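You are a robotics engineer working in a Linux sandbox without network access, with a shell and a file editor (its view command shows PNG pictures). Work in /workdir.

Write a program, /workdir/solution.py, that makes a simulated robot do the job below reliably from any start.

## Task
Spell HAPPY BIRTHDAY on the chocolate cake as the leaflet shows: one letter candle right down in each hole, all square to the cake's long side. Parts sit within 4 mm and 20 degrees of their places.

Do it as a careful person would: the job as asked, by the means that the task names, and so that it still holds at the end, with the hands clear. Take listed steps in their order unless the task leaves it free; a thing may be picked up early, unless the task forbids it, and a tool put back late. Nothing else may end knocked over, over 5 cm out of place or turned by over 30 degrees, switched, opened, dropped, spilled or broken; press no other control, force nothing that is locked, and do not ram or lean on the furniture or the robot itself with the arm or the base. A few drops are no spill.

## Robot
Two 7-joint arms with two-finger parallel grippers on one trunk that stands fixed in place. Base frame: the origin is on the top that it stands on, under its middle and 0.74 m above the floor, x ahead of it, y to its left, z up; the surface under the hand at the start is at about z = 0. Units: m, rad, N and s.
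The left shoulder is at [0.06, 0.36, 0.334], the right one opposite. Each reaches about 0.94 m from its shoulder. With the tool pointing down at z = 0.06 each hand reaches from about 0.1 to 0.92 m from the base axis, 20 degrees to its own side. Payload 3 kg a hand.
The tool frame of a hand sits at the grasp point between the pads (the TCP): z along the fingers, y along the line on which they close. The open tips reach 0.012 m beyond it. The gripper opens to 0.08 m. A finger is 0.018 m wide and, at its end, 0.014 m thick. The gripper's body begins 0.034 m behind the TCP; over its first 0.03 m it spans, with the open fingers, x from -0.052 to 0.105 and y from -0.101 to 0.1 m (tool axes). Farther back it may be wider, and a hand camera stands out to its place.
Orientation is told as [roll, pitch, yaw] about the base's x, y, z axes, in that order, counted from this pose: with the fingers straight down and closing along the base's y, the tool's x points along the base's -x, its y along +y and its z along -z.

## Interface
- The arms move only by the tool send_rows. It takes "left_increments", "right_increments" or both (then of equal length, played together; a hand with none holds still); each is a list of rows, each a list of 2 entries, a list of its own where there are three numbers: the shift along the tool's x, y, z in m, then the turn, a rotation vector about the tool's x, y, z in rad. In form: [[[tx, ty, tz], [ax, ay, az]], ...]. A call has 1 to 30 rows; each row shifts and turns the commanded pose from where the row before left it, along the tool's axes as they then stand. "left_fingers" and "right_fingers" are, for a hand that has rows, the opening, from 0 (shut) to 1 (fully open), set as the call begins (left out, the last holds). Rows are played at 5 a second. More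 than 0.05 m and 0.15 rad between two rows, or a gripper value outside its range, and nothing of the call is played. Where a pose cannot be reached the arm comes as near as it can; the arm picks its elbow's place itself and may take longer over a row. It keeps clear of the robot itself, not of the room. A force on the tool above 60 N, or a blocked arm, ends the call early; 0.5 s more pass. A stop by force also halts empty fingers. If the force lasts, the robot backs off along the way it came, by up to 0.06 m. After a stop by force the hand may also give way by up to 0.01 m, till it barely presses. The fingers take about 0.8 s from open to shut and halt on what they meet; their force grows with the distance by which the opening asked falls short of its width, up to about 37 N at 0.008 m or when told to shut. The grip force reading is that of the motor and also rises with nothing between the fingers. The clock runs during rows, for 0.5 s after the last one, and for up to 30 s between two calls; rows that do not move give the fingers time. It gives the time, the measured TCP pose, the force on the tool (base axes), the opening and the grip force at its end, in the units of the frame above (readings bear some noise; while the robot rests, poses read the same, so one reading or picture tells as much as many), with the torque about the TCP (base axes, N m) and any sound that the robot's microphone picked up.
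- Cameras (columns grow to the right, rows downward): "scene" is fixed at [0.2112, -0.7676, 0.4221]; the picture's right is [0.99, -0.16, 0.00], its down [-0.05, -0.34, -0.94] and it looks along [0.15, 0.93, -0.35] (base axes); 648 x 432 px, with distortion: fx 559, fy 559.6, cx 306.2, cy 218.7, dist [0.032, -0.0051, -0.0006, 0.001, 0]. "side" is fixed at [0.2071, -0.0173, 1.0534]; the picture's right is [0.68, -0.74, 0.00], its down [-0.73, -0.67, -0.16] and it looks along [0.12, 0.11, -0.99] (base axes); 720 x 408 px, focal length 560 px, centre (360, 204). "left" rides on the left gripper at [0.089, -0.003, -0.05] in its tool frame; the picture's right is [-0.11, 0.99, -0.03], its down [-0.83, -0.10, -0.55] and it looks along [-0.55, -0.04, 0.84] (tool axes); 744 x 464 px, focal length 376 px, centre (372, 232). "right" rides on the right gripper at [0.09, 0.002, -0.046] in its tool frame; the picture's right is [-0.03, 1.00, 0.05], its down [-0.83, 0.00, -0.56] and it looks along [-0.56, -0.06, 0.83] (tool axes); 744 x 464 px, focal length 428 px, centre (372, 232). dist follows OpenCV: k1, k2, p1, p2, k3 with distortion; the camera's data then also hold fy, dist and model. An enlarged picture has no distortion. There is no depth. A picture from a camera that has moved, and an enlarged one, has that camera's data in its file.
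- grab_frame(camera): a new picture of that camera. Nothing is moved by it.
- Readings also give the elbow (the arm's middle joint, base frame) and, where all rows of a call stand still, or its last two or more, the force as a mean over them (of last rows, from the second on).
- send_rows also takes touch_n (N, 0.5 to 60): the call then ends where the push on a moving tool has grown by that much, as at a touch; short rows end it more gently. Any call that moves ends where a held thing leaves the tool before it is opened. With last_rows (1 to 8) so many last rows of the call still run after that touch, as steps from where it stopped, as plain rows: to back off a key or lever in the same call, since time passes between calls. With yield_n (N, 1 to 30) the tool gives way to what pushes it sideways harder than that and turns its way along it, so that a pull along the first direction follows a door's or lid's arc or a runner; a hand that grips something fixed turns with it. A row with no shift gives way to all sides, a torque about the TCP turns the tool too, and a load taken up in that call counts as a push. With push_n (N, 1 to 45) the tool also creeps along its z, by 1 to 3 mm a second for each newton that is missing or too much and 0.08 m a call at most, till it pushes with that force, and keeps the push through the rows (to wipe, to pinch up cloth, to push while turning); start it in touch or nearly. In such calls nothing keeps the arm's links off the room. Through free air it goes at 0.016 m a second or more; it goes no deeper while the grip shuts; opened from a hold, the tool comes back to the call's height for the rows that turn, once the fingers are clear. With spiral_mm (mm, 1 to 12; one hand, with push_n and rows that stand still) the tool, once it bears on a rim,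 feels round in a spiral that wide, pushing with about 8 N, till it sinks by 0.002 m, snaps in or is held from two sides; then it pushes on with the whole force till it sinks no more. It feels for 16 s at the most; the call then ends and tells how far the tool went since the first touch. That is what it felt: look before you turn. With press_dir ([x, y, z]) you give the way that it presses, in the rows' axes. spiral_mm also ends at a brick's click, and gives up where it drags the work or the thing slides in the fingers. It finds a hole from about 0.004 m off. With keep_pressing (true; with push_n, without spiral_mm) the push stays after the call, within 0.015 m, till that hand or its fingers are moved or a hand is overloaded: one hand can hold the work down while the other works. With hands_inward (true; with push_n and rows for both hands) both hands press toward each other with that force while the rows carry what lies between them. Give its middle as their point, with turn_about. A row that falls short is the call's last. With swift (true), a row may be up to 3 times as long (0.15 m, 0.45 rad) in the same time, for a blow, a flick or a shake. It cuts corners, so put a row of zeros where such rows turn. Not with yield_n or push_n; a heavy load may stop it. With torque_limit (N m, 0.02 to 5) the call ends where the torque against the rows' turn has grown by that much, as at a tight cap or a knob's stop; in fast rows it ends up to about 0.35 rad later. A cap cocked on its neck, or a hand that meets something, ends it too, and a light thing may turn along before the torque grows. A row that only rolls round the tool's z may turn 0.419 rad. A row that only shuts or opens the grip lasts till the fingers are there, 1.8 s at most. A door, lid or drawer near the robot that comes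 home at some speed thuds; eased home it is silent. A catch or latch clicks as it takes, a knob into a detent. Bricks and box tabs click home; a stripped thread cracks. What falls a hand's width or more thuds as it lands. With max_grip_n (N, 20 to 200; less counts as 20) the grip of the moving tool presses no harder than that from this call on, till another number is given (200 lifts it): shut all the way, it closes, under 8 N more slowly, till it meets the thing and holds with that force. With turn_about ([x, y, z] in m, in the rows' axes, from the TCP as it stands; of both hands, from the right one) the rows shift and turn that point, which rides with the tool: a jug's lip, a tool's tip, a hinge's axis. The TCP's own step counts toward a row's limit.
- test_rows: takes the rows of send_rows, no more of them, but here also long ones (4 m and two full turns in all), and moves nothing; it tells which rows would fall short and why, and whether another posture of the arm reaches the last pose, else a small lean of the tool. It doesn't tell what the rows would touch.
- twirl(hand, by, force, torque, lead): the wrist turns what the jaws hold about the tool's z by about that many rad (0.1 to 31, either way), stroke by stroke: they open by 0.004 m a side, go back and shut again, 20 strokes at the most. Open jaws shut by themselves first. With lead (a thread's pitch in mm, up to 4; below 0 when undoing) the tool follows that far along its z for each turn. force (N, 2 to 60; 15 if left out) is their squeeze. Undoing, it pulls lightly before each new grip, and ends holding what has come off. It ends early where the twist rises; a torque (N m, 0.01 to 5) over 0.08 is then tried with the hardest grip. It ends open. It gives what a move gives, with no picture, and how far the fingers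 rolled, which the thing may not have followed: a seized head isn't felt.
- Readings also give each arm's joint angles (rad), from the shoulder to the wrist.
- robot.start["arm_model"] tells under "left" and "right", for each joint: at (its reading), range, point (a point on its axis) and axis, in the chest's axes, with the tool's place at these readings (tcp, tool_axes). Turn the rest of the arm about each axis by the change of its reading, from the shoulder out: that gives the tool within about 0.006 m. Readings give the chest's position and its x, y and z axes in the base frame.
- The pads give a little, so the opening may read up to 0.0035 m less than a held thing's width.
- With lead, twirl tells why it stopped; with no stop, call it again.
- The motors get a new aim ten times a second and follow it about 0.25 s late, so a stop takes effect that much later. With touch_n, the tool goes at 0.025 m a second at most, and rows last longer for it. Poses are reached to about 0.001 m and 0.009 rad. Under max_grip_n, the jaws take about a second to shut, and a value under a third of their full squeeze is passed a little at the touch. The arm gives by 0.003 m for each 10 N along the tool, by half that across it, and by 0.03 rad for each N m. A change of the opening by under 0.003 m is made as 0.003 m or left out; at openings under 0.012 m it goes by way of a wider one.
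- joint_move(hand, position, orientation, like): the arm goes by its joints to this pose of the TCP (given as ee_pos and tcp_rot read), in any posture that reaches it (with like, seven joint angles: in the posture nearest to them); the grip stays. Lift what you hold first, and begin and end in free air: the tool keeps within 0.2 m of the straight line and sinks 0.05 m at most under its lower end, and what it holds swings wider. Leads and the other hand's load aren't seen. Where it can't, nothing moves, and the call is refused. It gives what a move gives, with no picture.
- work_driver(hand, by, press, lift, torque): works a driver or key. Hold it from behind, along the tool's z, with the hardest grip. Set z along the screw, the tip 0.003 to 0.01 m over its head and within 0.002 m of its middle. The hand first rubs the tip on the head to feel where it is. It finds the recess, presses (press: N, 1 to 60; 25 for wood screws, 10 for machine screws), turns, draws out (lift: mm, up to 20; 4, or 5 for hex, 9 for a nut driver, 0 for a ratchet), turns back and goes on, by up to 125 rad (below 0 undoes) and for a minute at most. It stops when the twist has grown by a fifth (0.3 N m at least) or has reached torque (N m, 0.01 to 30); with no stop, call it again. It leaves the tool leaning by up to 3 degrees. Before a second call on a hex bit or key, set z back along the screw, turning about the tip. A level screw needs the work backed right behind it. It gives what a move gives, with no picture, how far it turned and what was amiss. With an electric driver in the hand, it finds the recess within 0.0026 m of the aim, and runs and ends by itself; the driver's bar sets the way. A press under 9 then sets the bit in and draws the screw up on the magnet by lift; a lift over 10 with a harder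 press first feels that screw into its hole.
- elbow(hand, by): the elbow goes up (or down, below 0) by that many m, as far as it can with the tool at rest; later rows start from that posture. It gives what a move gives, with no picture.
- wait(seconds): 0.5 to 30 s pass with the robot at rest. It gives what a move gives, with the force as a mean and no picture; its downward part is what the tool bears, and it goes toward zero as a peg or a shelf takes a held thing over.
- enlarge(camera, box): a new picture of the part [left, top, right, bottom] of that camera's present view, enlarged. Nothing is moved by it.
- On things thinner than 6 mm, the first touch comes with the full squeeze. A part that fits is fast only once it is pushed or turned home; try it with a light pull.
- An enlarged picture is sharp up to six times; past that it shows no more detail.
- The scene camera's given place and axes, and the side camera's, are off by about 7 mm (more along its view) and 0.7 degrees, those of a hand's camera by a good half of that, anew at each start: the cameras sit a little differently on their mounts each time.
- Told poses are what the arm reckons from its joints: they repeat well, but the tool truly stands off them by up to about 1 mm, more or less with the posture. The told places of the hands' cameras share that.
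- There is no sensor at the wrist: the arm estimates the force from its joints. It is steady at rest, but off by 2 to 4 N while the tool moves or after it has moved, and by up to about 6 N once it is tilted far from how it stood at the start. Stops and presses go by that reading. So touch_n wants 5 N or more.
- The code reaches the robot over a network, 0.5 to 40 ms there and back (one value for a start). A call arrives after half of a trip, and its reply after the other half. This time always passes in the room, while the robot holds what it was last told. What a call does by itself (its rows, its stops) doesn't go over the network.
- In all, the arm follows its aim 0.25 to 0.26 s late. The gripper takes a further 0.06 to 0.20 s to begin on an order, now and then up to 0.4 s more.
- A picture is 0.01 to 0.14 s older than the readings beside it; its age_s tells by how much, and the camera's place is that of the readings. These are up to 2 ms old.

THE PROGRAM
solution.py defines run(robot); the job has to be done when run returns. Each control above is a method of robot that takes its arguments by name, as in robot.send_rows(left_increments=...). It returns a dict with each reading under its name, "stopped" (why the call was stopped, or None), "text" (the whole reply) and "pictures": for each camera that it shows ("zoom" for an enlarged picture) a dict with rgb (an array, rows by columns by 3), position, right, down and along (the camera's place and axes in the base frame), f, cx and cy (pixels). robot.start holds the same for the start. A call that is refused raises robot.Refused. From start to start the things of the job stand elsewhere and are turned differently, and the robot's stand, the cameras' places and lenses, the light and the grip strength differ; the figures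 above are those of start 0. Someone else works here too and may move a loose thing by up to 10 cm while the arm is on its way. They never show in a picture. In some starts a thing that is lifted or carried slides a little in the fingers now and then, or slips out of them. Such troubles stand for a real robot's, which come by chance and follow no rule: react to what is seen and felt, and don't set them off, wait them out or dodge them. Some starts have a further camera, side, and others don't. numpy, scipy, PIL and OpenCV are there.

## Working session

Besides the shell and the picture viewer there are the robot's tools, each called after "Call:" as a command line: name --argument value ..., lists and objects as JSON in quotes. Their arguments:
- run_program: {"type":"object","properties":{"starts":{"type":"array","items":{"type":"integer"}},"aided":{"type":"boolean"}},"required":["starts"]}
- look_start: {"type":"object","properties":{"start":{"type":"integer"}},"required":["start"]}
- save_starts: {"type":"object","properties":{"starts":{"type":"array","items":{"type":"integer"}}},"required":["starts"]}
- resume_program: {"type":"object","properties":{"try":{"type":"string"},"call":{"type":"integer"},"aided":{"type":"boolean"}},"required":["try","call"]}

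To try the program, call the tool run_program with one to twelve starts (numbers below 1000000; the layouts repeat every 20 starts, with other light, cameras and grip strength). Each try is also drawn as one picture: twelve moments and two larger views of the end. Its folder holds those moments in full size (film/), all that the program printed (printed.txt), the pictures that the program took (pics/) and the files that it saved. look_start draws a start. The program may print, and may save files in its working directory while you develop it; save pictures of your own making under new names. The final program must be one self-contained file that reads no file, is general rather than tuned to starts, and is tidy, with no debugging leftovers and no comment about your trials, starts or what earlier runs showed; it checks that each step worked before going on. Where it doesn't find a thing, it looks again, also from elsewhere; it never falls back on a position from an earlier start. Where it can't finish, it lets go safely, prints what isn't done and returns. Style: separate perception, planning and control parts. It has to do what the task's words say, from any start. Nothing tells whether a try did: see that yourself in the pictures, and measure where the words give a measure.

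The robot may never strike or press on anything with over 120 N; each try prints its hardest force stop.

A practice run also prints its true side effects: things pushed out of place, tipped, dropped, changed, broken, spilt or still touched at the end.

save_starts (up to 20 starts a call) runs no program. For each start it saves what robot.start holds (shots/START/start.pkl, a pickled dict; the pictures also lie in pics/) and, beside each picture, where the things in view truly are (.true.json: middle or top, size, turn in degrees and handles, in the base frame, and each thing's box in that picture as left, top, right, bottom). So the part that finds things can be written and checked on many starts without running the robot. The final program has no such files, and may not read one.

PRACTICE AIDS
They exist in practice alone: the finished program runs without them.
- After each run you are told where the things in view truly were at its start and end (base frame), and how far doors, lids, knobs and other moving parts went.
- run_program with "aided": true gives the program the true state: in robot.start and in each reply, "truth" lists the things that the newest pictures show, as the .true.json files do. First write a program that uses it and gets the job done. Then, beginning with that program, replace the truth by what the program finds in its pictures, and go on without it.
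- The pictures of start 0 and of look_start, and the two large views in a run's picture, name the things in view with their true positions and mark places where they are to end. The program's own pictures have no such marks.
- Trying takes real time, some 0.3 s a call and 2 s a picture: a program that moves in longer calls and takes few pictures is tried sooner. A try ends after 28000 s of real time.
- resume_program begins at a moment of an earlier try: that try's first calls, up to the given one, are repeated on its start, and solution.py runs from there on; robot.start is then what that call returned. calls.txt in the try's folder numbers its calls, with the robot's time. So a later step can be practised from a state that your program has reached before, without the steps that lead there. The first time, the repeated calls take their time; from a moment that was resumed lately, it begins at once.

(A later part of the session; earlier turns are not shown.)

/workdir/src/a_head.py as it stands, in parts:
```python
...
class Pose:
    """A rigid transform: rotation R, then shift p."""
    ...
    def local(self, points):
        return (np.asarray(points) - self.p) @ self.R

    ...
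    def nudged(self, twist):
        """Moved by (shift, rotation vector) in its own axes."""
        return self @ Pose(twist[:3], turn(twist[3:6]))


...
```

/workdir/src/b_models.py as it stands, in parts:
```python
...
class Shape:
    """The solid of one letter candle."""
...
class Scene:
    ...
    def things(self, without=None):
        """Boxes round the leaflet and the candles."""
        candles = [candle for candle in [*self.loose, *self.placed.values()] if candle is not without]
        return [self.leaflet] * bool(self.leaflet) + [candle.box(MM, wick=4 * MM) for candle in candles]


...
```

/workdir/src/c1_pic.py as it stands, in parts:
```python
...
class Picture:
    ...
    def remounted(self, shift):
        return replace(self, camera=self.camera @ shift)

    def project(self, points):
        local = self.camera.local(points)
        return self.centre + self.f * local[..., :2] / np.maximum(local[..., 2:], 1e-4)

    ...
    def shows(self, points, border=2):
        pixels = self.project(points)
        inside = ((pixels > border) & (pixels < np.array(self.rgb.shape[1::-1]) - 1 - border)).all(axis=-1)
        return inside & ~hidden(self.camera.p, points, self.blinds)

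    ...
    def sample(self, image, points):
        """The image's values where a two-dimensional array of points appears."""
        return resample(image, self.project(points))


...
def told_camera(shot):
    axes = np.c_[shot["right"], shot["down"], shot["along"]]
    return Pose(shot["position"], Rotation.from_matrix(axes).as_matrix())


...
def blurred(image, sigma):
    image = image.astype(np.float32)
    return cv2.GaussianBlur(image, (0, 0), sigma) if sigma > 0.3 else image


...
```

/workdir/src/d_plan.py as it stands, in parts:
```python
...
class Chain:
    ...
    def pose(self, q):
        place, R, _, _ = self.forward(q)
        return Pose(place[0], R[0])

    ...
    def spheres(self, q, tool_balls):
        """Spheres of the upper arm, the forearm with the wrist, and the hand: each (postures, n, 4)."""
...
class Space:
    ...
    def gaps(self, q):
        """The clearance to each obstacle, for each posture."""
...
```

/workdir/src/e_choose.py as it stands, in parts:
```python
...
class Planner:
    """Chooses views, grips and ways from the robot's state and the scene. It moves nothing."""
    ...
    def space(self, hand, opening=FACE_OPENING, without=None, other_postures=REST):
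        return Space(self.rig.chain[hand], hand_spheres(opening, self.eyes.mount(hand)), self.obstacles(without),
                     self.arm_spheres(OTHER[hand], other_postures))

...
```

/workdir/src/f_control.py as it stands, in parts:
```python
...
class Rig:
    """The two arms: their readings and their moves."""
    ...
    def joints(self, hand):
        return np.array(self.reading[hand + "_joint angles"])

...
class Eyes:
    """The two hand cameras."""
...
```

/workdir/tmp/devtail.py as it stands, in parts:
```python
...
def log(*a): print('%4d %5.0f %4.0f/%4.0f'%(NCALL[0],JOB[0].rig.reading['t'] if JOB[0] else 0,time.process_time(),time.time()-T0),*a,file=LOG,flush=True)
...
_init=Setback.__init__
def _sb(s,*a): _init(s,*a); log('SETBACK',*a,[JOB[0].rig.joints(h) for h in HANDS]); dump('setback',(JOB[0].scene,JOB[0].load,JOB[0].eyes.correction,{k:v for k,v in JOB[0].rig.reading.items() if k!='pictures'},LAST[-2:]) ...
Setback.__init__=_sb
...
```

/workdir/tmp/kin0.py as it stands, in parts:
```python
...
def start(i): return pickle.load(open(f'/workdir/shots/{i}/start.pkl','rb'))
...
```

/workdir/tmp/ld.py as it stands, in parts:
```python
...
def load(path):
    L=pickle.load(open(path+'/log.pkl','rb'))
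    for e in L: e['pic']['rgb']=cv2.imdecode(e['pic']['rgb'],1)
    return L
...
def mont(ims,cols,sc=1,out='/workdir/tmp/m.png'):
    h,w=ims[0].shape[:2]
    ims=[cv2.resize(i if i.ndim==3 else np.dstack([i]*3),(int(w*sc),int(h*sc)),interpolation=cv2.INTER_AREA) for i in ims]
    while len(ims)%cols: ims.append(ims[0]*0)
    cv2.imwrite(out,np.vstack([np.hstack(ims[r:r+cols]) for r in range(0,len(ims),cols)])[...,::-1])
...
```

```bash
cd /workdir; for k in 1 2 3 4 5 6; do echo "== $k"; grep -E "SETBACK|stray|!!|END" runs/018_start$k/log.txt | sed -e 's/array//g; s/the commanded pose.*tool got//; s/(the readings.*measured one//' | cut -c1-260; done
```

```text
== 1
  36    56   11/  50    stray left [ 0.22  -0.034  0.678  2.352 -0.067  0.921 -0.728] [0.527, -0.028, 0.372, 2.349, -0.08, 0.927, -0.717]
 105   174   33/ 185 SETBACK the left arm refused a move: it found no way there; nothing moved [([ 0.007, -0.702,  0.   ,  2.002, -0.005,  1.499,  0.005]), ([ 0.81 ,  0.031, -0.021,  2.452,  0.003,  0.658, -0.531])]
 156   251   49/ 330 SETBACK the spike of the A doesn't show clearly [([ 1.063, -0.435,  0.178,  2.896,  2.368, -0.194, -2.108]), ([ 0.782,  0.183,  0.005,  2.471,  0.   ,  0.487, -0.529])]
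 204   330   64/ 474 SETBACK the left arm refused a move: it found no way there; nothing moved [([ 0.003, -0.698,  0.002,  2.   , -0.002,  1.499,  0.003]), ([ 0.759,  0.033,  0.03 ,  2.449, -0.002,  0.665, -0.531])]
 209   337   64/ 484 END
== 2
  50    80   14/  71    !! joint_move stopped (right hand): the force on the tool passed its limit at 98 N  []
  50    80   14/  71    stray right [ 0.1    0.29   0.477  1.701 -0.36   1.571 -1.539] [0.131, -0.042, 0.26, 1.806, -0.243, 1.543, -1.028]
  50    82   14/  71 SETBACK the right arm fell short: stopped (right hand): the force on the tool passed its limit at 98 N  [([ 0.003, -0.7  , -0.003,  2.   ,  0.002,  1.501,  0.   ]), ([ 0.131, -0.042,  0.26 ,  1.806, -0.243,  1.543, -1.028])]
 196   316   49/ 368 SETBACK the cake is no longer where it was [([ 0.492,  0.396,  0.646,  2.225, -0.403,  0.637, -0.283]), ([ 0.386, -0.223, -0.227,  2.541,  0.274,  1.084, -2.529])]
 274   440   67/ 594 SETBACK the left arm fell short: out of reach [([ 0.939,  0.524,  0.26 ,  1.869, -0.396,  1.255, -0.29 ]), ([-0.037,  0.021,  0.443,  2.039,  0.117,  1.297, -2.806])]
 336   539   81/ 715 SETBACK the left arm found no clear way [([ 0.77 ,  0.393,  0.449,  1.874, -0.389,  1.363, -0.318]), ([ 0.11 , -0.038,  0.23 ,  2.11 ,  0.169,  1.269, -2.688])]
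 441   695   98/ 895 SETBACK the left arm can't get down to the R [([ 0.562,  0.644,  0.757,  2.054, -0.798,  0.295, -2.974]), ([ 0.002, -0.702,  0.002,  2.002, -0.002,  1.503,  0.002])]
 482   764  110/ 955 SETBACK the left arm can't get down to the R [([ 0.559,  0.646,  0.761,  2.049, -0.813,  0.3  , -2.943]), ([ 0.003, -0.698, -0.002,  1.997, -0.003,  1.503,  0.005])]
 530   844  119/1016 SETBACK the left arm can't get down to the R [([ 0.552,  0.651,  0.77 ,  2.051, -0.843,  0.302, -2.911]), ([ 0.002, -0.7  , -0.002,  2.   ,  0.002,  1.501,  0.003])]
 536   854  119/1022 END
== 3
 315   486   55/ 615 SETBACK the left arm refused a move: it found no way there; nothing moved [([-0.504, -0.124,  1.026,  2.4  , -0.117,  1.307,  0.763]), ([-0.002, -0.7  ,  0.   ,  1.998,  0.003,  1.503, -0.003])]
 429   651   74/ 855 SETBACK the D doesn't sit right [([ 0.553, -0.483, -0.009,  2.78 ,  0.414,  0.789, -1.723]), ([ 0.836, -0.195,  0.075,  2.681,  0.115,  0.649, -1.389])]
 472   717   84/ 910 SETBACK no D was found within reach [([ 0.469,  0.482,  0.862,  1.852, -0.447,  1.054,  0.197]), ([ 0.   , -0.696,  0.   ,  1.997,  0.002,  1.499,  0.002])]
 514   784   93/ 964 SETBACK no D was found within reach [([-0.002, -0.702,  0.   ,  2.002,  0.002,  1.499,  0.003]), ([ 0.958, -1.381,  0.473,  2.831,  0.225,  1.646,  1.707])]
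 518   793   93/ 969 END
== 4
 115   185   33/ 200 SETBACK the spike of the A doesn't show clearly [([ 0.925,  0.34 ,  0.03 ,  2.21 , -0.019,  0.59 , -0.414]), ([ 0.199,  0.206,  0.052,  1.772,  0.237,  1.447, -2.456])]
 348   528   65/ 710 SETBACK the cake is no longer where it was [([ 0.873,  0.387,  0.065,  2.131, -0.042,  0.621, -0.414]), ([ 0.103,  0.264,  0.129,  1.691,  0.215,  1.473, -2.456])]
 404   619   78/ 934 SETBACK the right arm refused a move: it found no way there; nothing moved [([ 0.895,  0.267,  0.044,  2.11 , -0.017,  0.763, -0.429]), ([ 0.002, -0.154,  0.002,  0.824, -0.005,  2.131, -0.002])]
 622   928  105/1436 END
== 5
  88   156   33/ 162    !! send_rows stopped in row 3 (right hand): the force on the tool changed by as much as was asked;  []
  88   158   33/ 162 SETBACK the right arm fell short: stopped in row 3 (right hand): the force on the tool changed by as much as was asked;  [([ 0.014,  0.26 ,  0.033,  1.827,  0.283,  1.445, -2.655]), ([ 0.869,  0.476,  0.054,  2.089,  0.014,  0.536, -0.628]
 194   333   59/ 452 SETBACK the left arm refused a move: it found no way there; nothing moved [([ 0.546, -0.627, -0.609,  2.944, -2.492,  0.271,  1.895]), ([ 0.82 ,  0.183,  0.087,  2.258, -0.031,  0.702, -0.611])]
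 247   421   75/ 633 SETBACK the left arm refused a move: it found no way there; nothing moved [([ 0.548, -0.628, -0.609,  2.948, -2.485,  0.278,  1.894]), ([ 0.923,  0.175, -0.017,  2.271,  0.   ,  0.695, -0.635])]
 300   516   93/ 830 SETBACK the left arm refused a move: it found no way there; nothing moved [([ 0.539, -0.625, -0.6  ,  2.946, -2.477,  0.272,  1.885]), ([ 0.935,  0.176, -0.03 ,  2.269,  0.012,  0.695, -0.648])]
 308   529   93/ 855 END
== 6
 238   359   45/ 448    stray right [ 0.889 -0.011  0.007  2.486  0.     0.666 -1.029] [0.567, -0.009, 0.328, 2.485, 0.01, 0.665, -1.038]
 390   562   60/ 722 SETBACK the spike of the A doesn't show clearly [([ 0.532,  0.019,  0.049,  2.335,  0.717,  0.775, -1.848]), ([-0.279,  0.038,  0.737,  2.667,  0.82 ,  0.55 ,  0.942])]
 438   630   68/ 847 SETBACK the spike of the A doesn't show clearly [([ 0.466,  0.119,  0.157,  2.114,  0.428,  0.909, -1.756]), ([0.387, 0.03 , 0.072, 2.66 , 0.841, 0.572, 0.932])]
 488   701   75/ 979 SETBACK the spike of the A doesn't show clearly [([ 0.525,  0.019,  0.056,  2.335,  0.71 ,  0.771, -1.838]), ([-0.017,  0.031,  0.478,  2.663,  0.826,  0.559,  0.946])]
 494   711   76/ 994 END
```

```bash
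cd /workdir && head -24 runs/018_start2/log.txt | sed -e 's/array//g' | cut -c1-230; ls runs/018_start2 | head -20; ls runs/018_start2/pics | head -30
```

```text
  21    22    2/  19   find_cake 1.61 [ 0.279 -0.057  0.065]
  21    22    4/  21   find_cake 1.80 [ 0.279 -0.05   0.065]
  21    22    5/  22   find_cake 1.62 [ 0.279 -0.051  0.065]
  21    22    7/  24   find_cake 1.94 [ 0.286 -0.045  0.065]
  21    22    9/  26   find_cake 1.40 [ 0.283 -0.046  0.065]
  21    22   10/  29   find_cake 1.40 [ 0.285 -0.047  0.065]
  21    22   10/  29   cake [285.167 -51.694  66.199] -98.2 1.0023 [([-2.6, -0.5,  7.2]), ([-1.8,  1. ,  2.6])]
  21    22   11/  30   leaflet (([ 0.539, -0.032,  0.132]), ([0.218, 0.158, 0.011]))
  21    22   11/  30   views [('right', ([0.11, 0.06, 0.23])), ('right', ([-0.  , -0.12,  0.23])), ('right', ([-0.11,  0.06,  0.23]))]
  21    22   11/  30   views [('left', ([ 0.06, -0.11,  0.23])), ('left', ([0.06, 0.11, 0.23])), ('left', ([-0.12,  0.  ,  0.23]))]
  44    69   11/  62   cake [285.681 -51.42   65.915] -98.2 1.0032 [([1.4, 0. , 0.5]), ([-0.9, -0.8,  0. ])]
  44    69   12/  62   leaflet (([ 0.539, -0.032,  0.131]), ([0.218, 0.158, 0.011]))
  44    69   13/  63   stands [(([0.295, 0.328, 0.012]), ([0.113, 0.102, 0.013])), (([ 0.264, -0.336,  0.012]), ([0.091, 0.102, 0.013]))] [ 0.158 -0.379]
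  44    69   13/  63   views [('right', ([0.14, 0.08, 0.25])), ('right', ([ 0.14, -0.08,  0.25])), ('right', ([ 0.  , -0.16,  0.25]))]
  50    80   14/  71    !! joint_move stopped (right hand): the force on the tool passed its limit at 98 N (the readings are from after the stop); the commanded pose is now the measured one []
  50    80   14/  71    stray right [ 0.1    0.29   0.477  1.701 -0.36   1.571 -1.539] [0.131, -0.042, 0.26, 1.806, -0.243, 1.543, -1.028]
  50    82   14/  71 SETBACK the right arm fell short: stopped (right hand): the force on the tool passed its limit at 98 N (the readings are from after the stop); the commanded pose is now the measured one [([ 0.003, -0.7  , -0.0
  67    99   14/  86   find_cake 1.82 [ 0.286 -0.051  0.066]
  67    99   15/  87   find_cake 1.56 [ 0.285 -0.052  0.066]
  67    99   16/  89   find_cake 1.21 [ 0.286 -0.051  0.066]
  67    99   16/  90   find_cake 1.96 [ 0.286 -0.051  0.066]
  67    99   17/  91   find_cake 1.53 [ 0.285 -0.052  0.066]
  67    99   18/  92   find_cake 1.46 [ 0.286 -0.052  0.066]
  67    99   18/  92   cake [285.573 -51.614  65.915] -98.2 1.0032 [([0., 0., 0.]), ([0., 0., 0.])]
calls.txt
d0044_find_stands.pkl
d0050_setback.pkl
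d0067_find_stands.pkl
d0085_read_spots.pkl
d0092_relocate.pkl
d0094_relocate.pkl
d0107_locate_held.pkl
d0115_relocate.pkl
d0124_relocate.pkl
d0126_relocate.pkl
d0139_locate_held.pkl
d0147_relocate.pkl
d0153_relocate.pkl
d0155_relocate.pkl
d0168_locate_held.pkl
d0176_relocate.pkl
d0182_relocate.pkl
d0184_relocate.pkl
d0196_setback.pkl
000_left.json
000_left.png
000_right.json
000_right.png
000_scene.json
000_scene.png
000_side.json
000_side.png
011_left.json
011_left.png
013_left.json
013_left.png
015_left.json
015_left.png
020_right.json
020_right.png
022_right.json
022_right.png
025_right.json
025_right.png
029_right.json
029_right.png
033_right.json
033_right.png
037_right.json
037_right.png
047_left.json
047_left.png
051_left.json
051_left.png
```

```bash
cd /workdir; sed -n 44,54p runs/018_start2/calls.txt | cut -c1-330; ls runs/018_start2/film; cat tmp/ld.py
```

```text
44 68.9 s grab_frame
45 72.5 s joint_move
46 74.2 s joint_move
47 75.8 s joint_move
48 77.6 s joint_move
49 80.4 s joint_move
50 81.7 s joint_move
51 83.1 s send_rows
52 84.4 s send_rows
53 86.6 s joint_move
54 88.2 s joint_move
00_0s.png
01_40s.png
02_64s.png
03_107s.png
04_150s.png
05_213s.png
06_267s.png
07_370s.png
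08_458s.png
09_634s.png
10_744s.png
11_854s.png
import pickle,glob,cv2,numpy as np,sys,time
sys.path.insert(0,'/workdir/tmp')
from kin0 import things,start
np.set_printoptions(suppress=True,linewidth=170,precision=4)
def load(path):
    L=pickle.load(open(path+'/log.pkl','rb'))
    for e in L: e['pic']['rgb']=cv2.imdecode(e['pic']['rgb'],1)
    return L
SETS={0:'/workdir/runs/005_start0',**{i:f'/workdir/runs/006_start{i}' for i in(4,7,8,9,10,12,16,18)}}
def mont(ims,cols,sc=1,out='/workdir/tmp/m.png'):
    h,w=ims[0].shape[:2]
    ims=[cv2.resize(i if i.ndim==3 else np.dstack([i]*3),(int(w*sc),int(h*sc)),interpolation=cv2.INTER_AREA) for i in ims]
    while len(ims)%cols: ims.append(ims[0]*0)
    cv2.imwrite(out,np.vstack([np.hstack(ims[r:r+cols]) for r in range(0,len(ims),cols)])[...,::-1])
def src(*fs):
    for f in fs: exec(compile(open(glob.glob(f'/workdir/src/{f}*.py')[0]).read(),f,'exec'),globals())
def toolof(e,h=None):
    r=e['reading'];h=h or e['hand']
    return Pose(r[h+'_ee_pos'],Rotation.from_euler('xyz',r[h+'_tcp_rot']).as_matrix()@TOOL_DOWN)
def picof(e,fix=None):
    p=e['pic']; c=told_camera(p)
    return Picture(p['rgb'],c@fix if fix else c,p['f'],np.array([p['cx'],p['cy']])-0.5,e['hand'])
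def overlay(pic,cand,pose=None,covers=(),size=200,reach=0.03,spike=False,at=None):
    pose=pose or cand.pose; c=replace(cand,pose=pose)
    v=CandleView(pic,c,[WOOD,CHOCOLATE] if 'PAL' not in globals() else PAL,list(covers),0.003)
    u=pic.project(c.middle if at is None else at); k=size/(2*reach/pic.pixel_size(c.middle))
    M=np.array([[-k,0,size/2+k*u[0]],[0,-k,size/2+k*u[1]]]); im=cv2.warpAffine(pic.rgb,M,(size,size))
    for sp in [False]+[True]*spike:
        P,N,o,w=v.edges(pose,0.0015,sp)
        for q,oo,ww in zip(pic.project(P)@M[:,:2].T+M[:,2],o,w):
            cv2.circle(im,tuple(np.rint(q).astype(int).tolist()),0 if size<300 else 1,(0,255,0) if ww>0.5 and abs(oo)<max(0.0005,v.grain) else (255,255,255) if ww>0.5 else (0,0,255),-1)
    return im
```

```bash
cd /workdir && cat >> tmp/ld.py <<'E'
def srcall():
    for f in sorted(glob.glob('/workdir/src/*.py')): exec(compile(open(f).read(),f,'exec'),globals())
_SH={}
def thaw(x):
    if isinstance(x,tuple) and len(x) and isinstance(x[0],str):
        if x[0]=='@jpg': return cv2.imdecode(x[1],1)
        if x[0]=='@shape':
            if x[1:] not in _SH: _SH[x[1:]]=Shape(*x[1:])
            return _SH[x[1:]]
        if x[0]=='@obj':
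            o=object.__new__(globals()[x[1]]); o.__dict__.update(thaw(x[2])); return o
    if isinstance(x,(list,tuple)): return type(x)(thaw(v) for v in x)
    if isinstance(x,dict): return {k:thaw(v) for k,v in x.items()}
    return x
def D(pat): return thaw(pickle.load(open(sorted(glob.glob('/workdir/runs/'+pat+'*'))[0],'rb')))
class FakeRobot:
    class Refused(Exception): pass
    def __init__(s,i): s.start=start(i)
def world(pat,i):
    "planner in the state of a setback dump"
    scene,ld,corr,reading,pics=D(pat); rig=Rig(FakeRobot(i)); eyes=Eyes(rig); eyes.correction=corr; rig.reading=reading
    return Planner(rig,eyes,scene),ld,pics
E
cat > tmp/u1.py <<'E'
exec(open('/workdir/tmp/ld.py').read()); srcall()
P,ld,pics=world('018_start2/d0050_setback',2)
print(P.rig.reading['text'][:900])
q=P.rig.joints('right'); sp=P.space('right')
print(sp.gaps(q[None]).T)
for part in P.rig.chain['right'].spheres(q[None],sp.tool_balls)[:2]: print(part[0])
print(P.scene.leaflet.pose.p,P.scene.leaflet.pose.R)
E
python tmp/u1.py; ls runs/018_start2/pics | sed -n 28,48p
```

```text
t: 81.7
left_ee_pos: [0.4195, 0.3599, 0.6453]
left_tcp_rot: [-0.004, -0.34, 0.0]
left_ft_force: [0.4, 2.1, 0.2]
left_wrist_torque: [-0.15, 0.1, -0.03]
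left_width: 0.0264
left_grip_force: 0.0
left_joint angles: [0.003, -0.7, -0.003, 2.0, 0.002, 1.501, 0.0]
left_elbow: [-0.0799, 0.3611, 0.6291]
right_ee_pos: [0.5551, -0.2086, 0.4472]
right_tcp_rot: [0.017, 0.302, 1.445]
right_ft_force: [2.0, -1.2, 0.7]
right_wrist_torque: [0.2, 0.24, 0.12]
right_width: 0.0257
right_grip_force: 0.1
right_joint angles: [0.131, -0.042, 0.26, 1.806, -0.243, 1.543, -1.028]
right_elbow: [0.1229, -0.33, 0.6531]
chest position: [-0.0001, 0.0001, 0.334]
chest axes: [[1.0, 0.0001, 0.0], [-0.0001, 1.0, 0.0], [0.0, 0.0, 1.0]]
stops so far: 1, the hardest at 98 N
stopped (right hand): the force on the tool passed its limit at 98 N (the readings are from after the stop); the commanded pose is now the measured one
[[0.167  0.7147 0.1158 0.338  0.329  0.6014 0.3262 0.1633 0.419  0.3563 0.1286 0.2922]]
[[ 0.0684 -0.4243  0.334   0.065 ]
 [ 0.0599 -0.3599  0.334   0.065 ]
 [ 0.0514 -0.2955  0.334   0.065 ]
 [ 0.0566 -0.3603  0.4129  0.064 ]
 [ 0.0533 -0.3607  0.4919  0.064 ]
 [ 0.05   -0.3612  0.5708  0.064 ]
 [ 0.142  -0.3764  0.6537  0.065 ]
 [ 0.1039 -0.284   0.6526  0.065 ]]
[[ 0.2246 -0.2876  0.7155  0.06  ]
 [ 0.2838 -0.2633  0.7029  0.06  ]
 [ 0.3466 -0.2376  0.6895  0.06  ]
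 [ 0.4163 -0.2091  0.6747  0.06  ]
 [ 0.486  -0.1805  0.6598  0.06  ]
 [ 0.4298 -0.282   0.6969  0.048 ]
 [ 0.368  -0.1504  0.6599  0.048 ]
 [ 0.5169 -0.2463  0.6783  0.048 ]
 [ 0.4551 -0.1147  0.6413  0.048 ]
 [ 0.5681 -0.1353  0.6833  0.05  ]
 [ 0.566  -0.147   0.6451  0.05  ]
 [ 0.5634 -0.1617  0.5974  0.05  ]]
[ 0.5395 -0.0322  0.1308] [[-0.109   0.4975 -0.8606]
 [-0.994  -0.0546  0.0944]
 [ 0.      0.8658  0.5005]]
047_left.png
051_left.json
051_left.png
054_left.json
054_left.png
069_left.json
069_left.png
071_left.json
071_left.png
073_left.json
073_left.png
078_right.json
078_right.png
080_right.json
080_right.png
082_right.json
082_right.png
087_zoom.json
087_zoom.png
090_zoom.json
090_zoom.png
```

View /workdir/runs/018_start2/film.png

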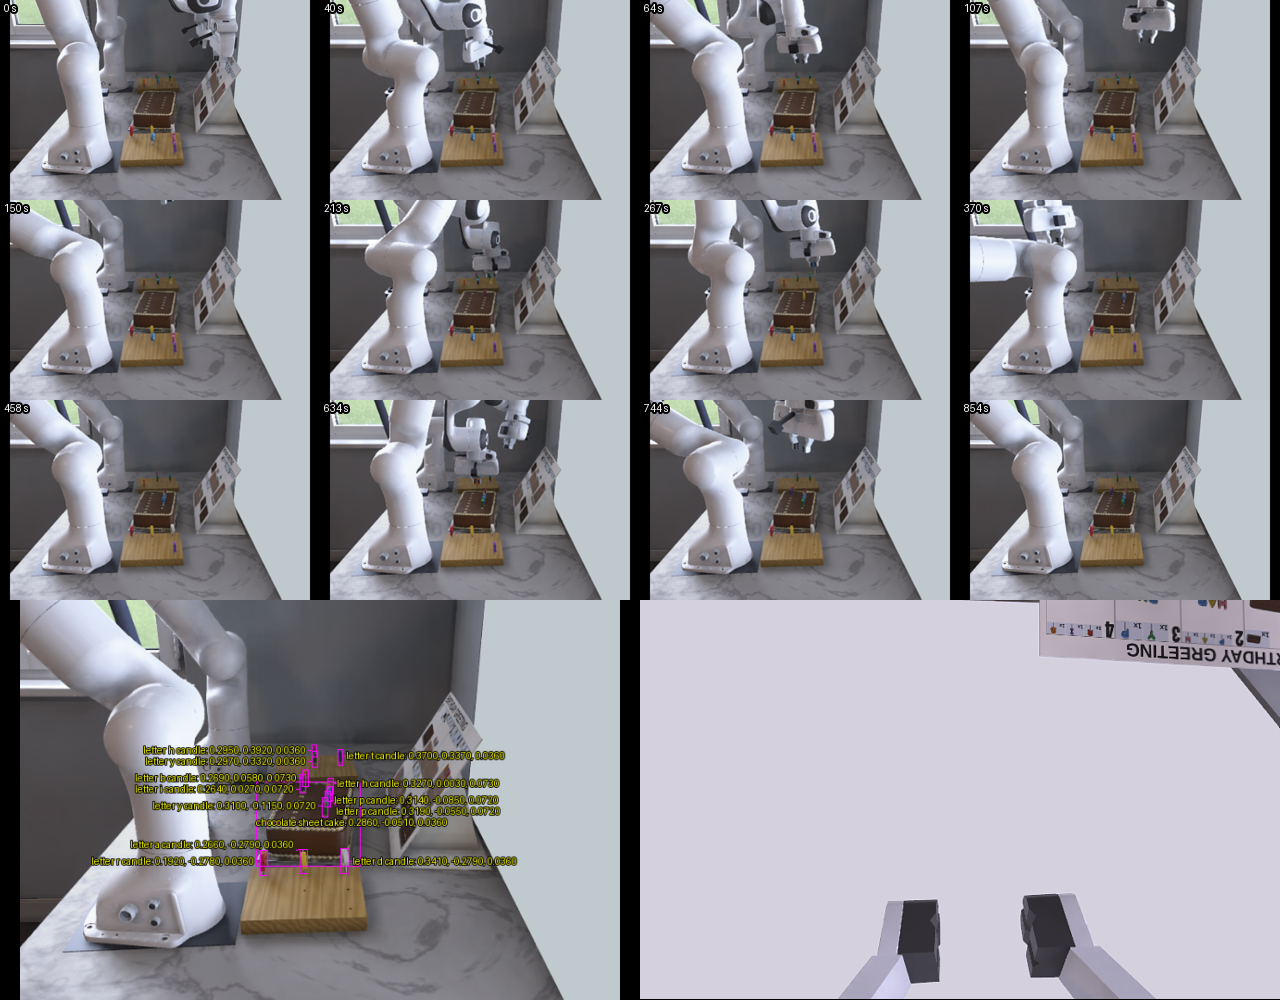

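```bash
cd /workdir && cat > tmp/u2.py <<'E'
exec(open('/workdir/tmp/ld.py').read()); srcall()
ims=[]
for i in range(20):
    s=start(i); T=things(i)
    xs=np.arange(1.1,-0.1,-0.005); ys=np.arange(1.1,-0.9,-0.005)
    G=np.stack([*np.meshgrid(xs,ys,indexing='ij'),np.zeros((len(xs),len(ys)))],-1)
    out=np.zeros(G.shape,np.uint8)
    for n in ('scene','side','left','right'):
        if n not in s['pictures']: continue
        p=s['pictures'][n]; P=Picture(p['rgb'],told_camera(p),p['f'],np.array([p['cx'],p['cy']]))
        m=P.shows(G)&(P.camera.local(G)[...,2]>0.01)
        if n!='scene': m&=out.sum(2)==0
        out[m]=P.sample(P.rgb,G)[m]
    out=np.ascontiguousarray(out)
    for x in (0.6,0.7,0.8): r=int((1.1-x)/0.005); out[r,::4]=(255,0,0)
    for y in (0.6,0.7,0.8,-0.6,-0.7): c=int((1.1-y)/0.005); out[::4,c]=(0,255,0)
    cv2.putText(out,str(i),(5,20),0,0.7,(255,255,0),2); ims.append(out)
mont(ims,4)
E
python tmp/u2.py
```

```text
(no output)
```

View /workdir/tmp/m.png

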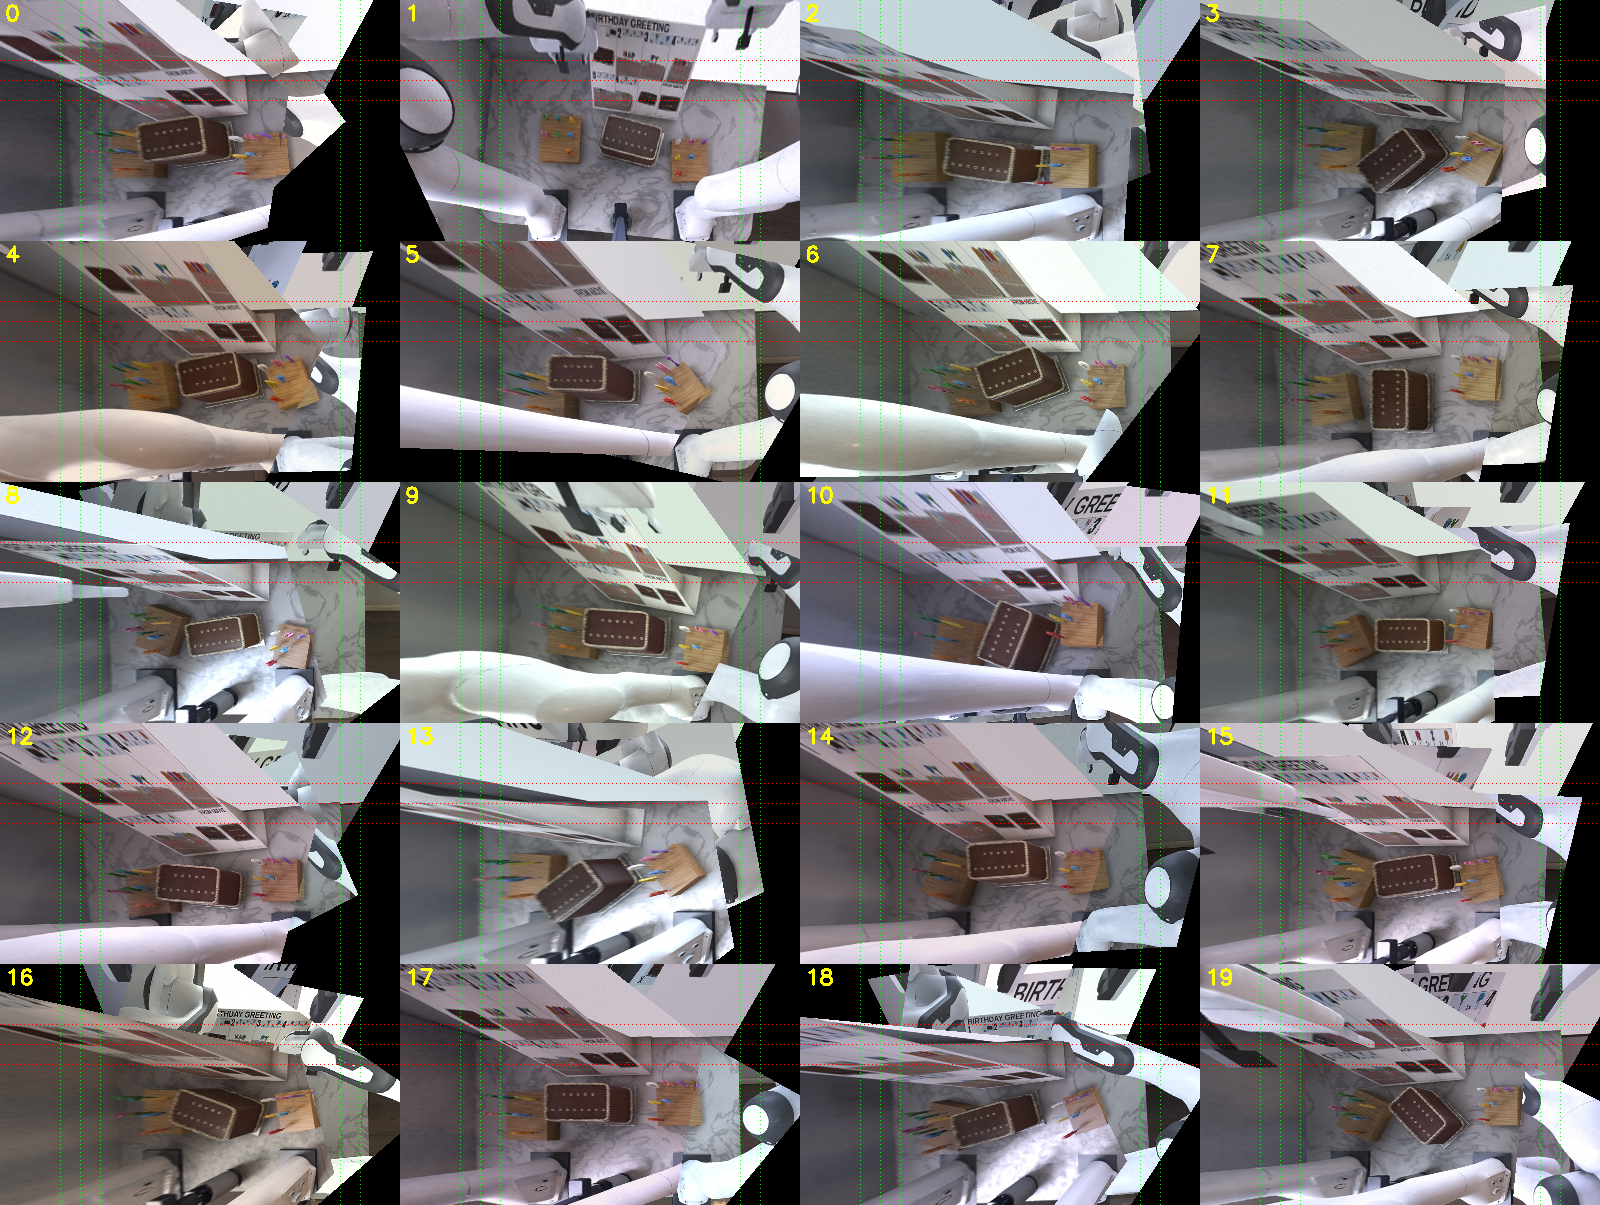

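```bash
cd /workdir && cat > tmp/u3.py <<'E'
exec(open('/workdir/tmp/ld.py').read()); srcall()
import json
def line(P,pts_of,A,B):
    im=np.log(blurred(P.rgb,0.8)+10); best=(0,)
    for b in B:
        G=pts_of(A[:,None],b)  # n,m,3
        ok=P.shows(G)&(P.camera.local(G)[...,2]>0.01)
        n=pts_of(A[:,None]+0.008,b)-G
        d=np.linalg.norm(P.sample(im,G+n)-P.sample(im,G-n),axis=-1)
        s=(np.minimum(d,0.5)*ok).mean(1); k=s.argmax()
        if s[k]>best[0]: best=(s[k],A[k],b)
    return best
for i in range(20):
    s=start(i); T=things(i)
    L=[t for t in (T.values() if isinstance(T,dict) else T) if 'leaflet' in t['name']][0]
    p=s['pictures']['scene']; rgb=p['rgb']
    if 'dist' in p: rgb=cv2.undistort(rgb,np.array([[p['f'],0,p['cx']],[0,p.get('fy',p['f']),p['cy']],[0,0,1]]),np.array(p['dist']))
    P=Picture(rgb,told_camera(p),p['f'],np.array([p['cx'],p['cy']]))
    ys=np.r_[np.linspace(-0.7,L['centre'][1]-0.22,40),np.linspace(0.3,0.65,10)]
    def back(a,b): return np.stack(np.broadcast_arrays(a-np.tan(np.radians(b))*ys,ys,0*ys),-1)
    r=line(P,back,np.arange(0.6,0.85,0.002),np.arange(-8,8.1,0.5))
    xs=np.linspace(-0.1,0.65,50)
    def left(a,b): return np.stack(np.broadcast_arrays(xs,a+np.tan(np.radians(b))*xs,0*xs),-1)
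    l=line(P,left,np.arange(0.55,0.9,0.002),[r[2]] if len(r)>1 else [0])
    if len(r)>1: print(i,np.round(L['centre'][:2],3),L['yaw']+90,'wall',np.round(r,3),'behind',round(r[1]-np.tan(np.radians(r[2]))*L['centre'][1]-L['centre'][0],3),'left',np.round(l[:2],3))
E
python tmp/u3.py
```

```text
0 [0.609 0.072] 6.0 wall [ 0.152  0.728 -1.5  ] behind 0.121 left [0.124 0.752]
1 [ 0.628 -0.08 ] -8.0 wall [ 0.41   0.756 -7.   ] behind 0.118 left [0.225 0.708]
2 [ 0.553 -0.03 ] -6.0 wall [ 0.371  0.676 -4.   ] behind 0.121 left [0.153 0.826]
3 [0.604 0.005] -7.0 wall [ 0.256  0.704 -3.   ] behind 0.1 left [0.129 0.646]
4 [ 0.626 -0.073] 2.0 wall [ 0.145  0.79  -6.   ] behind 0.156 left [0.075 0.55 ]
5 [ 0.616 -0.001] 5.0 wall [0.216 0.684 6.5  ] behind 0.068 left [0.072 0.55 ]
6 [ 0.638 -0.075] 2.0 wall [ 0.258  0.776 -5.   ] behind 0.131 left [0.075 0.584]
7 [0.62  0.113] 6.0 wall [0.212 0.722 4.   ] behind 0.094 left [0.125 0.68 ]
8 [ 0.604 -0.021] -2.0 wall [0.168 0.72  0.5  ] behind 0.116 left [0.233 0.55 ]
9 [ 0.555 -0.182] -10.0 wall [ 0.406  0.734 -8.   ] behind 0.153 left [0.07  0.602]
10 [ 0.585 -0.073] 5.0 wall [ 0.178  0.736 -0.5  ] behind 0.15 left [0.053 0.564]
11 [0.631 0.141] 5.0 wall [0.235 0.718 6.5  ] behind 0.071 left [0.095 0.606]
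12 [ 0.563 -0.018] 6.0 wall [0.219 0.65  4.5  ] behind 0.088 left [0.172 0.644]
13 [0.591 0.117] -5.0 wall [ 0.32   0.708 -0.5  ] behind 0.118 left [0.179 0.704]
14 [0.615 0.05 ] 6.0 wall [0.263 0.716 1.   ] behind 0.1 left [0.066 0.674]
15 [ 0.591 -0.016] 1.0 wall [ 0.19   0.684 -2.5  ] behind 0.092 left [0.109 0.662]
16 [ 0.621 -0.1  ] -2.0 wall [ 0.186  0.676 -5.   ] behind 0.046 left [0.054 0.58 ]
17 [0.639 0.061] 2.0 wall [0.259 0.73  1.   ] behind 0.09 left [0.209 0.714]
18 [0.609 0.014] 6.0 wall [ 0.14  0.72 -6.  ] behind 0.112 left [0.134 0.626]
19 [0.606 0.003] 6.0 wall [ 0.22   0.748 -0.5  ] behind 0.142 left [0.083 0.568]
```

```bash
cd /workdir && cat > tmp/u2.py <<'E'
exec(open('/workdir/tmp/ld.py').read()); srcall()
ims=[]
for i in range(20):
    s=start(i); T=things(i)
    xs=np.arange(0.8,0.1,-0.003); ys=np.arange(1.0,0.3,-0.003)
    G=np.stack([*np.meshgrid(xs,ys,indexing='ij'),np.zeros((len(xs),len(ys)))],-1)
    p=s['pictures']['scene']; P=Picture(p['rgb'],told_camera(p),p['f'],np.array([p['cx'],p['cy']]))
    out=P.sample(P.rgb,G).astype(np.float32)
    g=np.log(out+3); g=g-cv2.GaussianBlur(g,(0,0),25).mean(2,keepdims=True); out=np.clip(128+g*260,0,255).astype(np.uint8)
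    for y in (0.5,0.6,0.7,0.8): c=int((1.0-y)/0.003); out[::6,c]=(0,255,0)
    cv2.putText(out,str(i),(5,20),0,0.7,(255,255,0),2); ims.append(out)
mont(ims,5)
E
python tmp/u2.py
```

```text
(no output)
```

View /workdir/tmp/m.png

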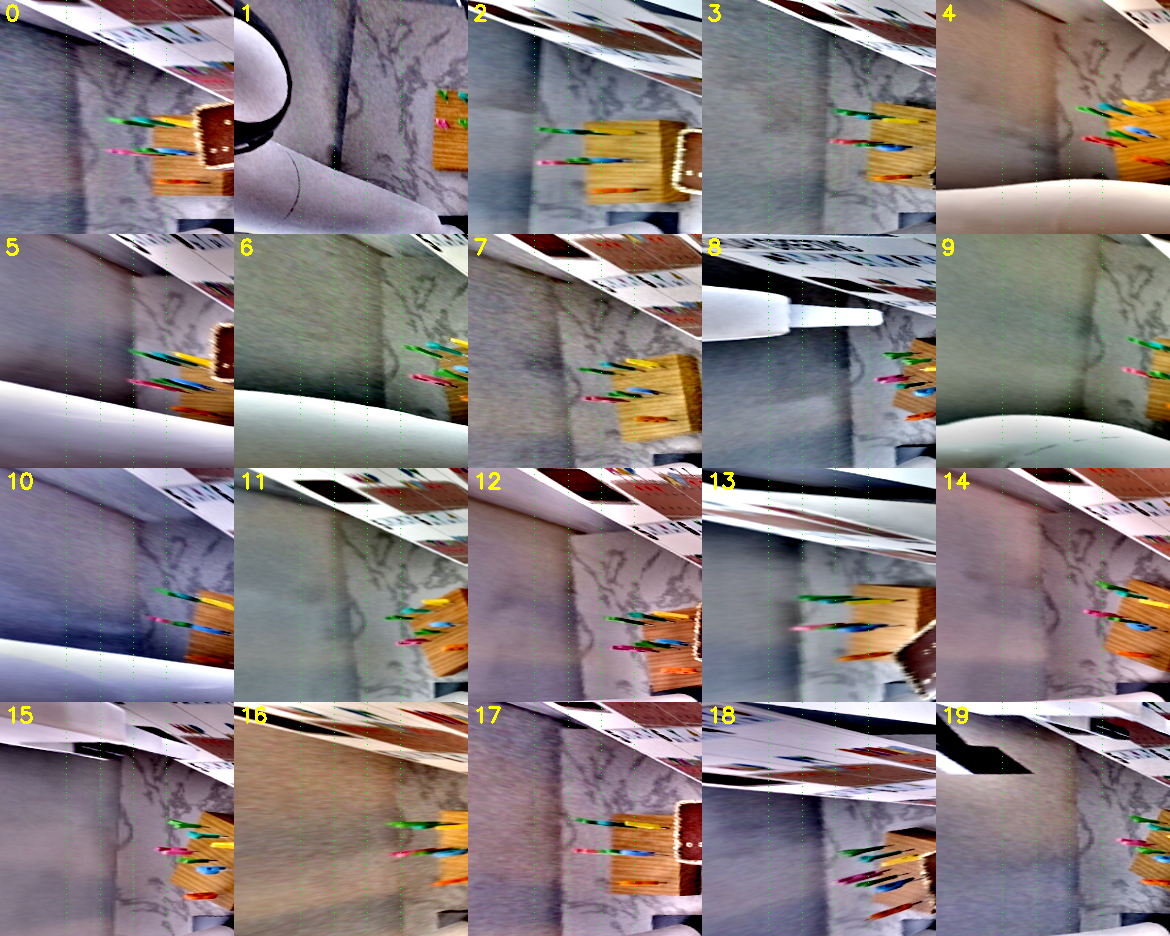

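```bash
cd /workdir && ls shots/2/pics | head -12; python - <<'E'
import json,glob
t=json.load(open(glob.glob('/workdir/shots/2/pics/*scene*true.json')[0])); print(str(t)[:500])
E
```

```text
000_left.json
000_left.png
000_left.true.json
000_right.json
000_right.png
000_right.true.json
000_scene.json
000_scene.png
000_scene.true.json
000_side.json
000_side.png
000_side.true.json
{'time_s': 0.0, 'things': [{'name': 'chocolate sheet cake', 'centre': [0.286, -0.051, 0.036], 'size': [0.297, 0.191, 0.073], 'yaw': -98.0, 'tilt': 0, 'foot_top_z': [-0.001, 0.072], 'box': [255, 196, 367, 287]}, {'name': 'letter h candle', 'centre': [0.341, -0.342, 0.036], 'size': [0.025, 0.009, 0.063], 'yaw': -97.0, 'tilt': 3, 'foot_top_z': [0.004, 0.068], 'box': [350, 287, 357, 311]}, {'name': 'letter a candle', 'centre': [0.372, 0.276, 0.036], 'size': [0.026, 0.009, 0.063], 'yaw': -86.0, 'tilt
```

```bash
cd /workdir && cat > tmp/u2.py <<'E'
exec(open('/workdir/tmp/ld.py').read()); srcall()
import json
ims=[]
for i in range(20):
    s=start(i); T=json.load(open(f'/workdir/shots/{i}/pics/000_scene.true.json'))['things']
    p=s['pictures']['scene']; rgb=p['rgb']
    K=np.array([[p['f'],0,p['cx']],[0,p.get('fy',p['f']),p['cy']],[0,0,1]]); dist=np.array(p.get('dist',[0]*5),float)
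    rgb=cv2.undistort(rgb,K,dist)
    P=Picture(rgb,told_camera(p),p['f'],np.array([p['cx'],p['cy']]))
    C=[t for t in T if 'letter' in t['name']]
    pts=np.array([t['centre'] for t in C]); px=np.array([[(t['box'][0]+t['box'][2])/2,(t['box'][1]+t['box'][3])/2] for t in C]); px=cv2.undistortPoints(px[:,None],K,dist,P=K)[:,0]
    f=lambda x:np.r_[(P.remounted(Pose().nudged(x)).project(pts)-px).ravel(),x[:3]/0.007,x[3:]/0.012]
    P=P.remounted(Pose().nudged(least_squares(f,np.zeros(6),loss='soft_l1').x))
    z0=[t for t in things(i) if 'cake' in t['name']][0]['foot_top_z'][0]
    A=np.array([t['centre'] for t in things(i) if 'letter' in t['name']]); ymax=A[:,1].max()
    xs=np.arange(0.8,0.1,-0.003); ys=np.arange(0.9,0.3,-0.003)
    G=np.stack([*np.meshgrid(xs,ys,indexing='ij'),np.zeros((len(xs),len(ys)))+z0],-1)
    out=P.sample(P.rgb,G).astype(np.float32)
    g=np.log(out+3); g=g-cv2.GaussianBlur(g,(0,0),25).mean(2,keepdims=True); out=np.clip(128+g*260,0,255).astype(np.uint8)
    for y in (0.5,0.6,0.7): c=int((0.9-y)/0.003); out[::6,c]=(0,255,0)
    out[::2,int((0.9-ymax-0.2)/0.003)]=(255,0,0)
    cv2.putText(out,'%d %.2f'%(i,ymax),(5,20),0,0.6,(255,255,0),2); ims.append(out)
mont(ims,5)
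E
python tmp/u2.py
```

```text
(no output)
```

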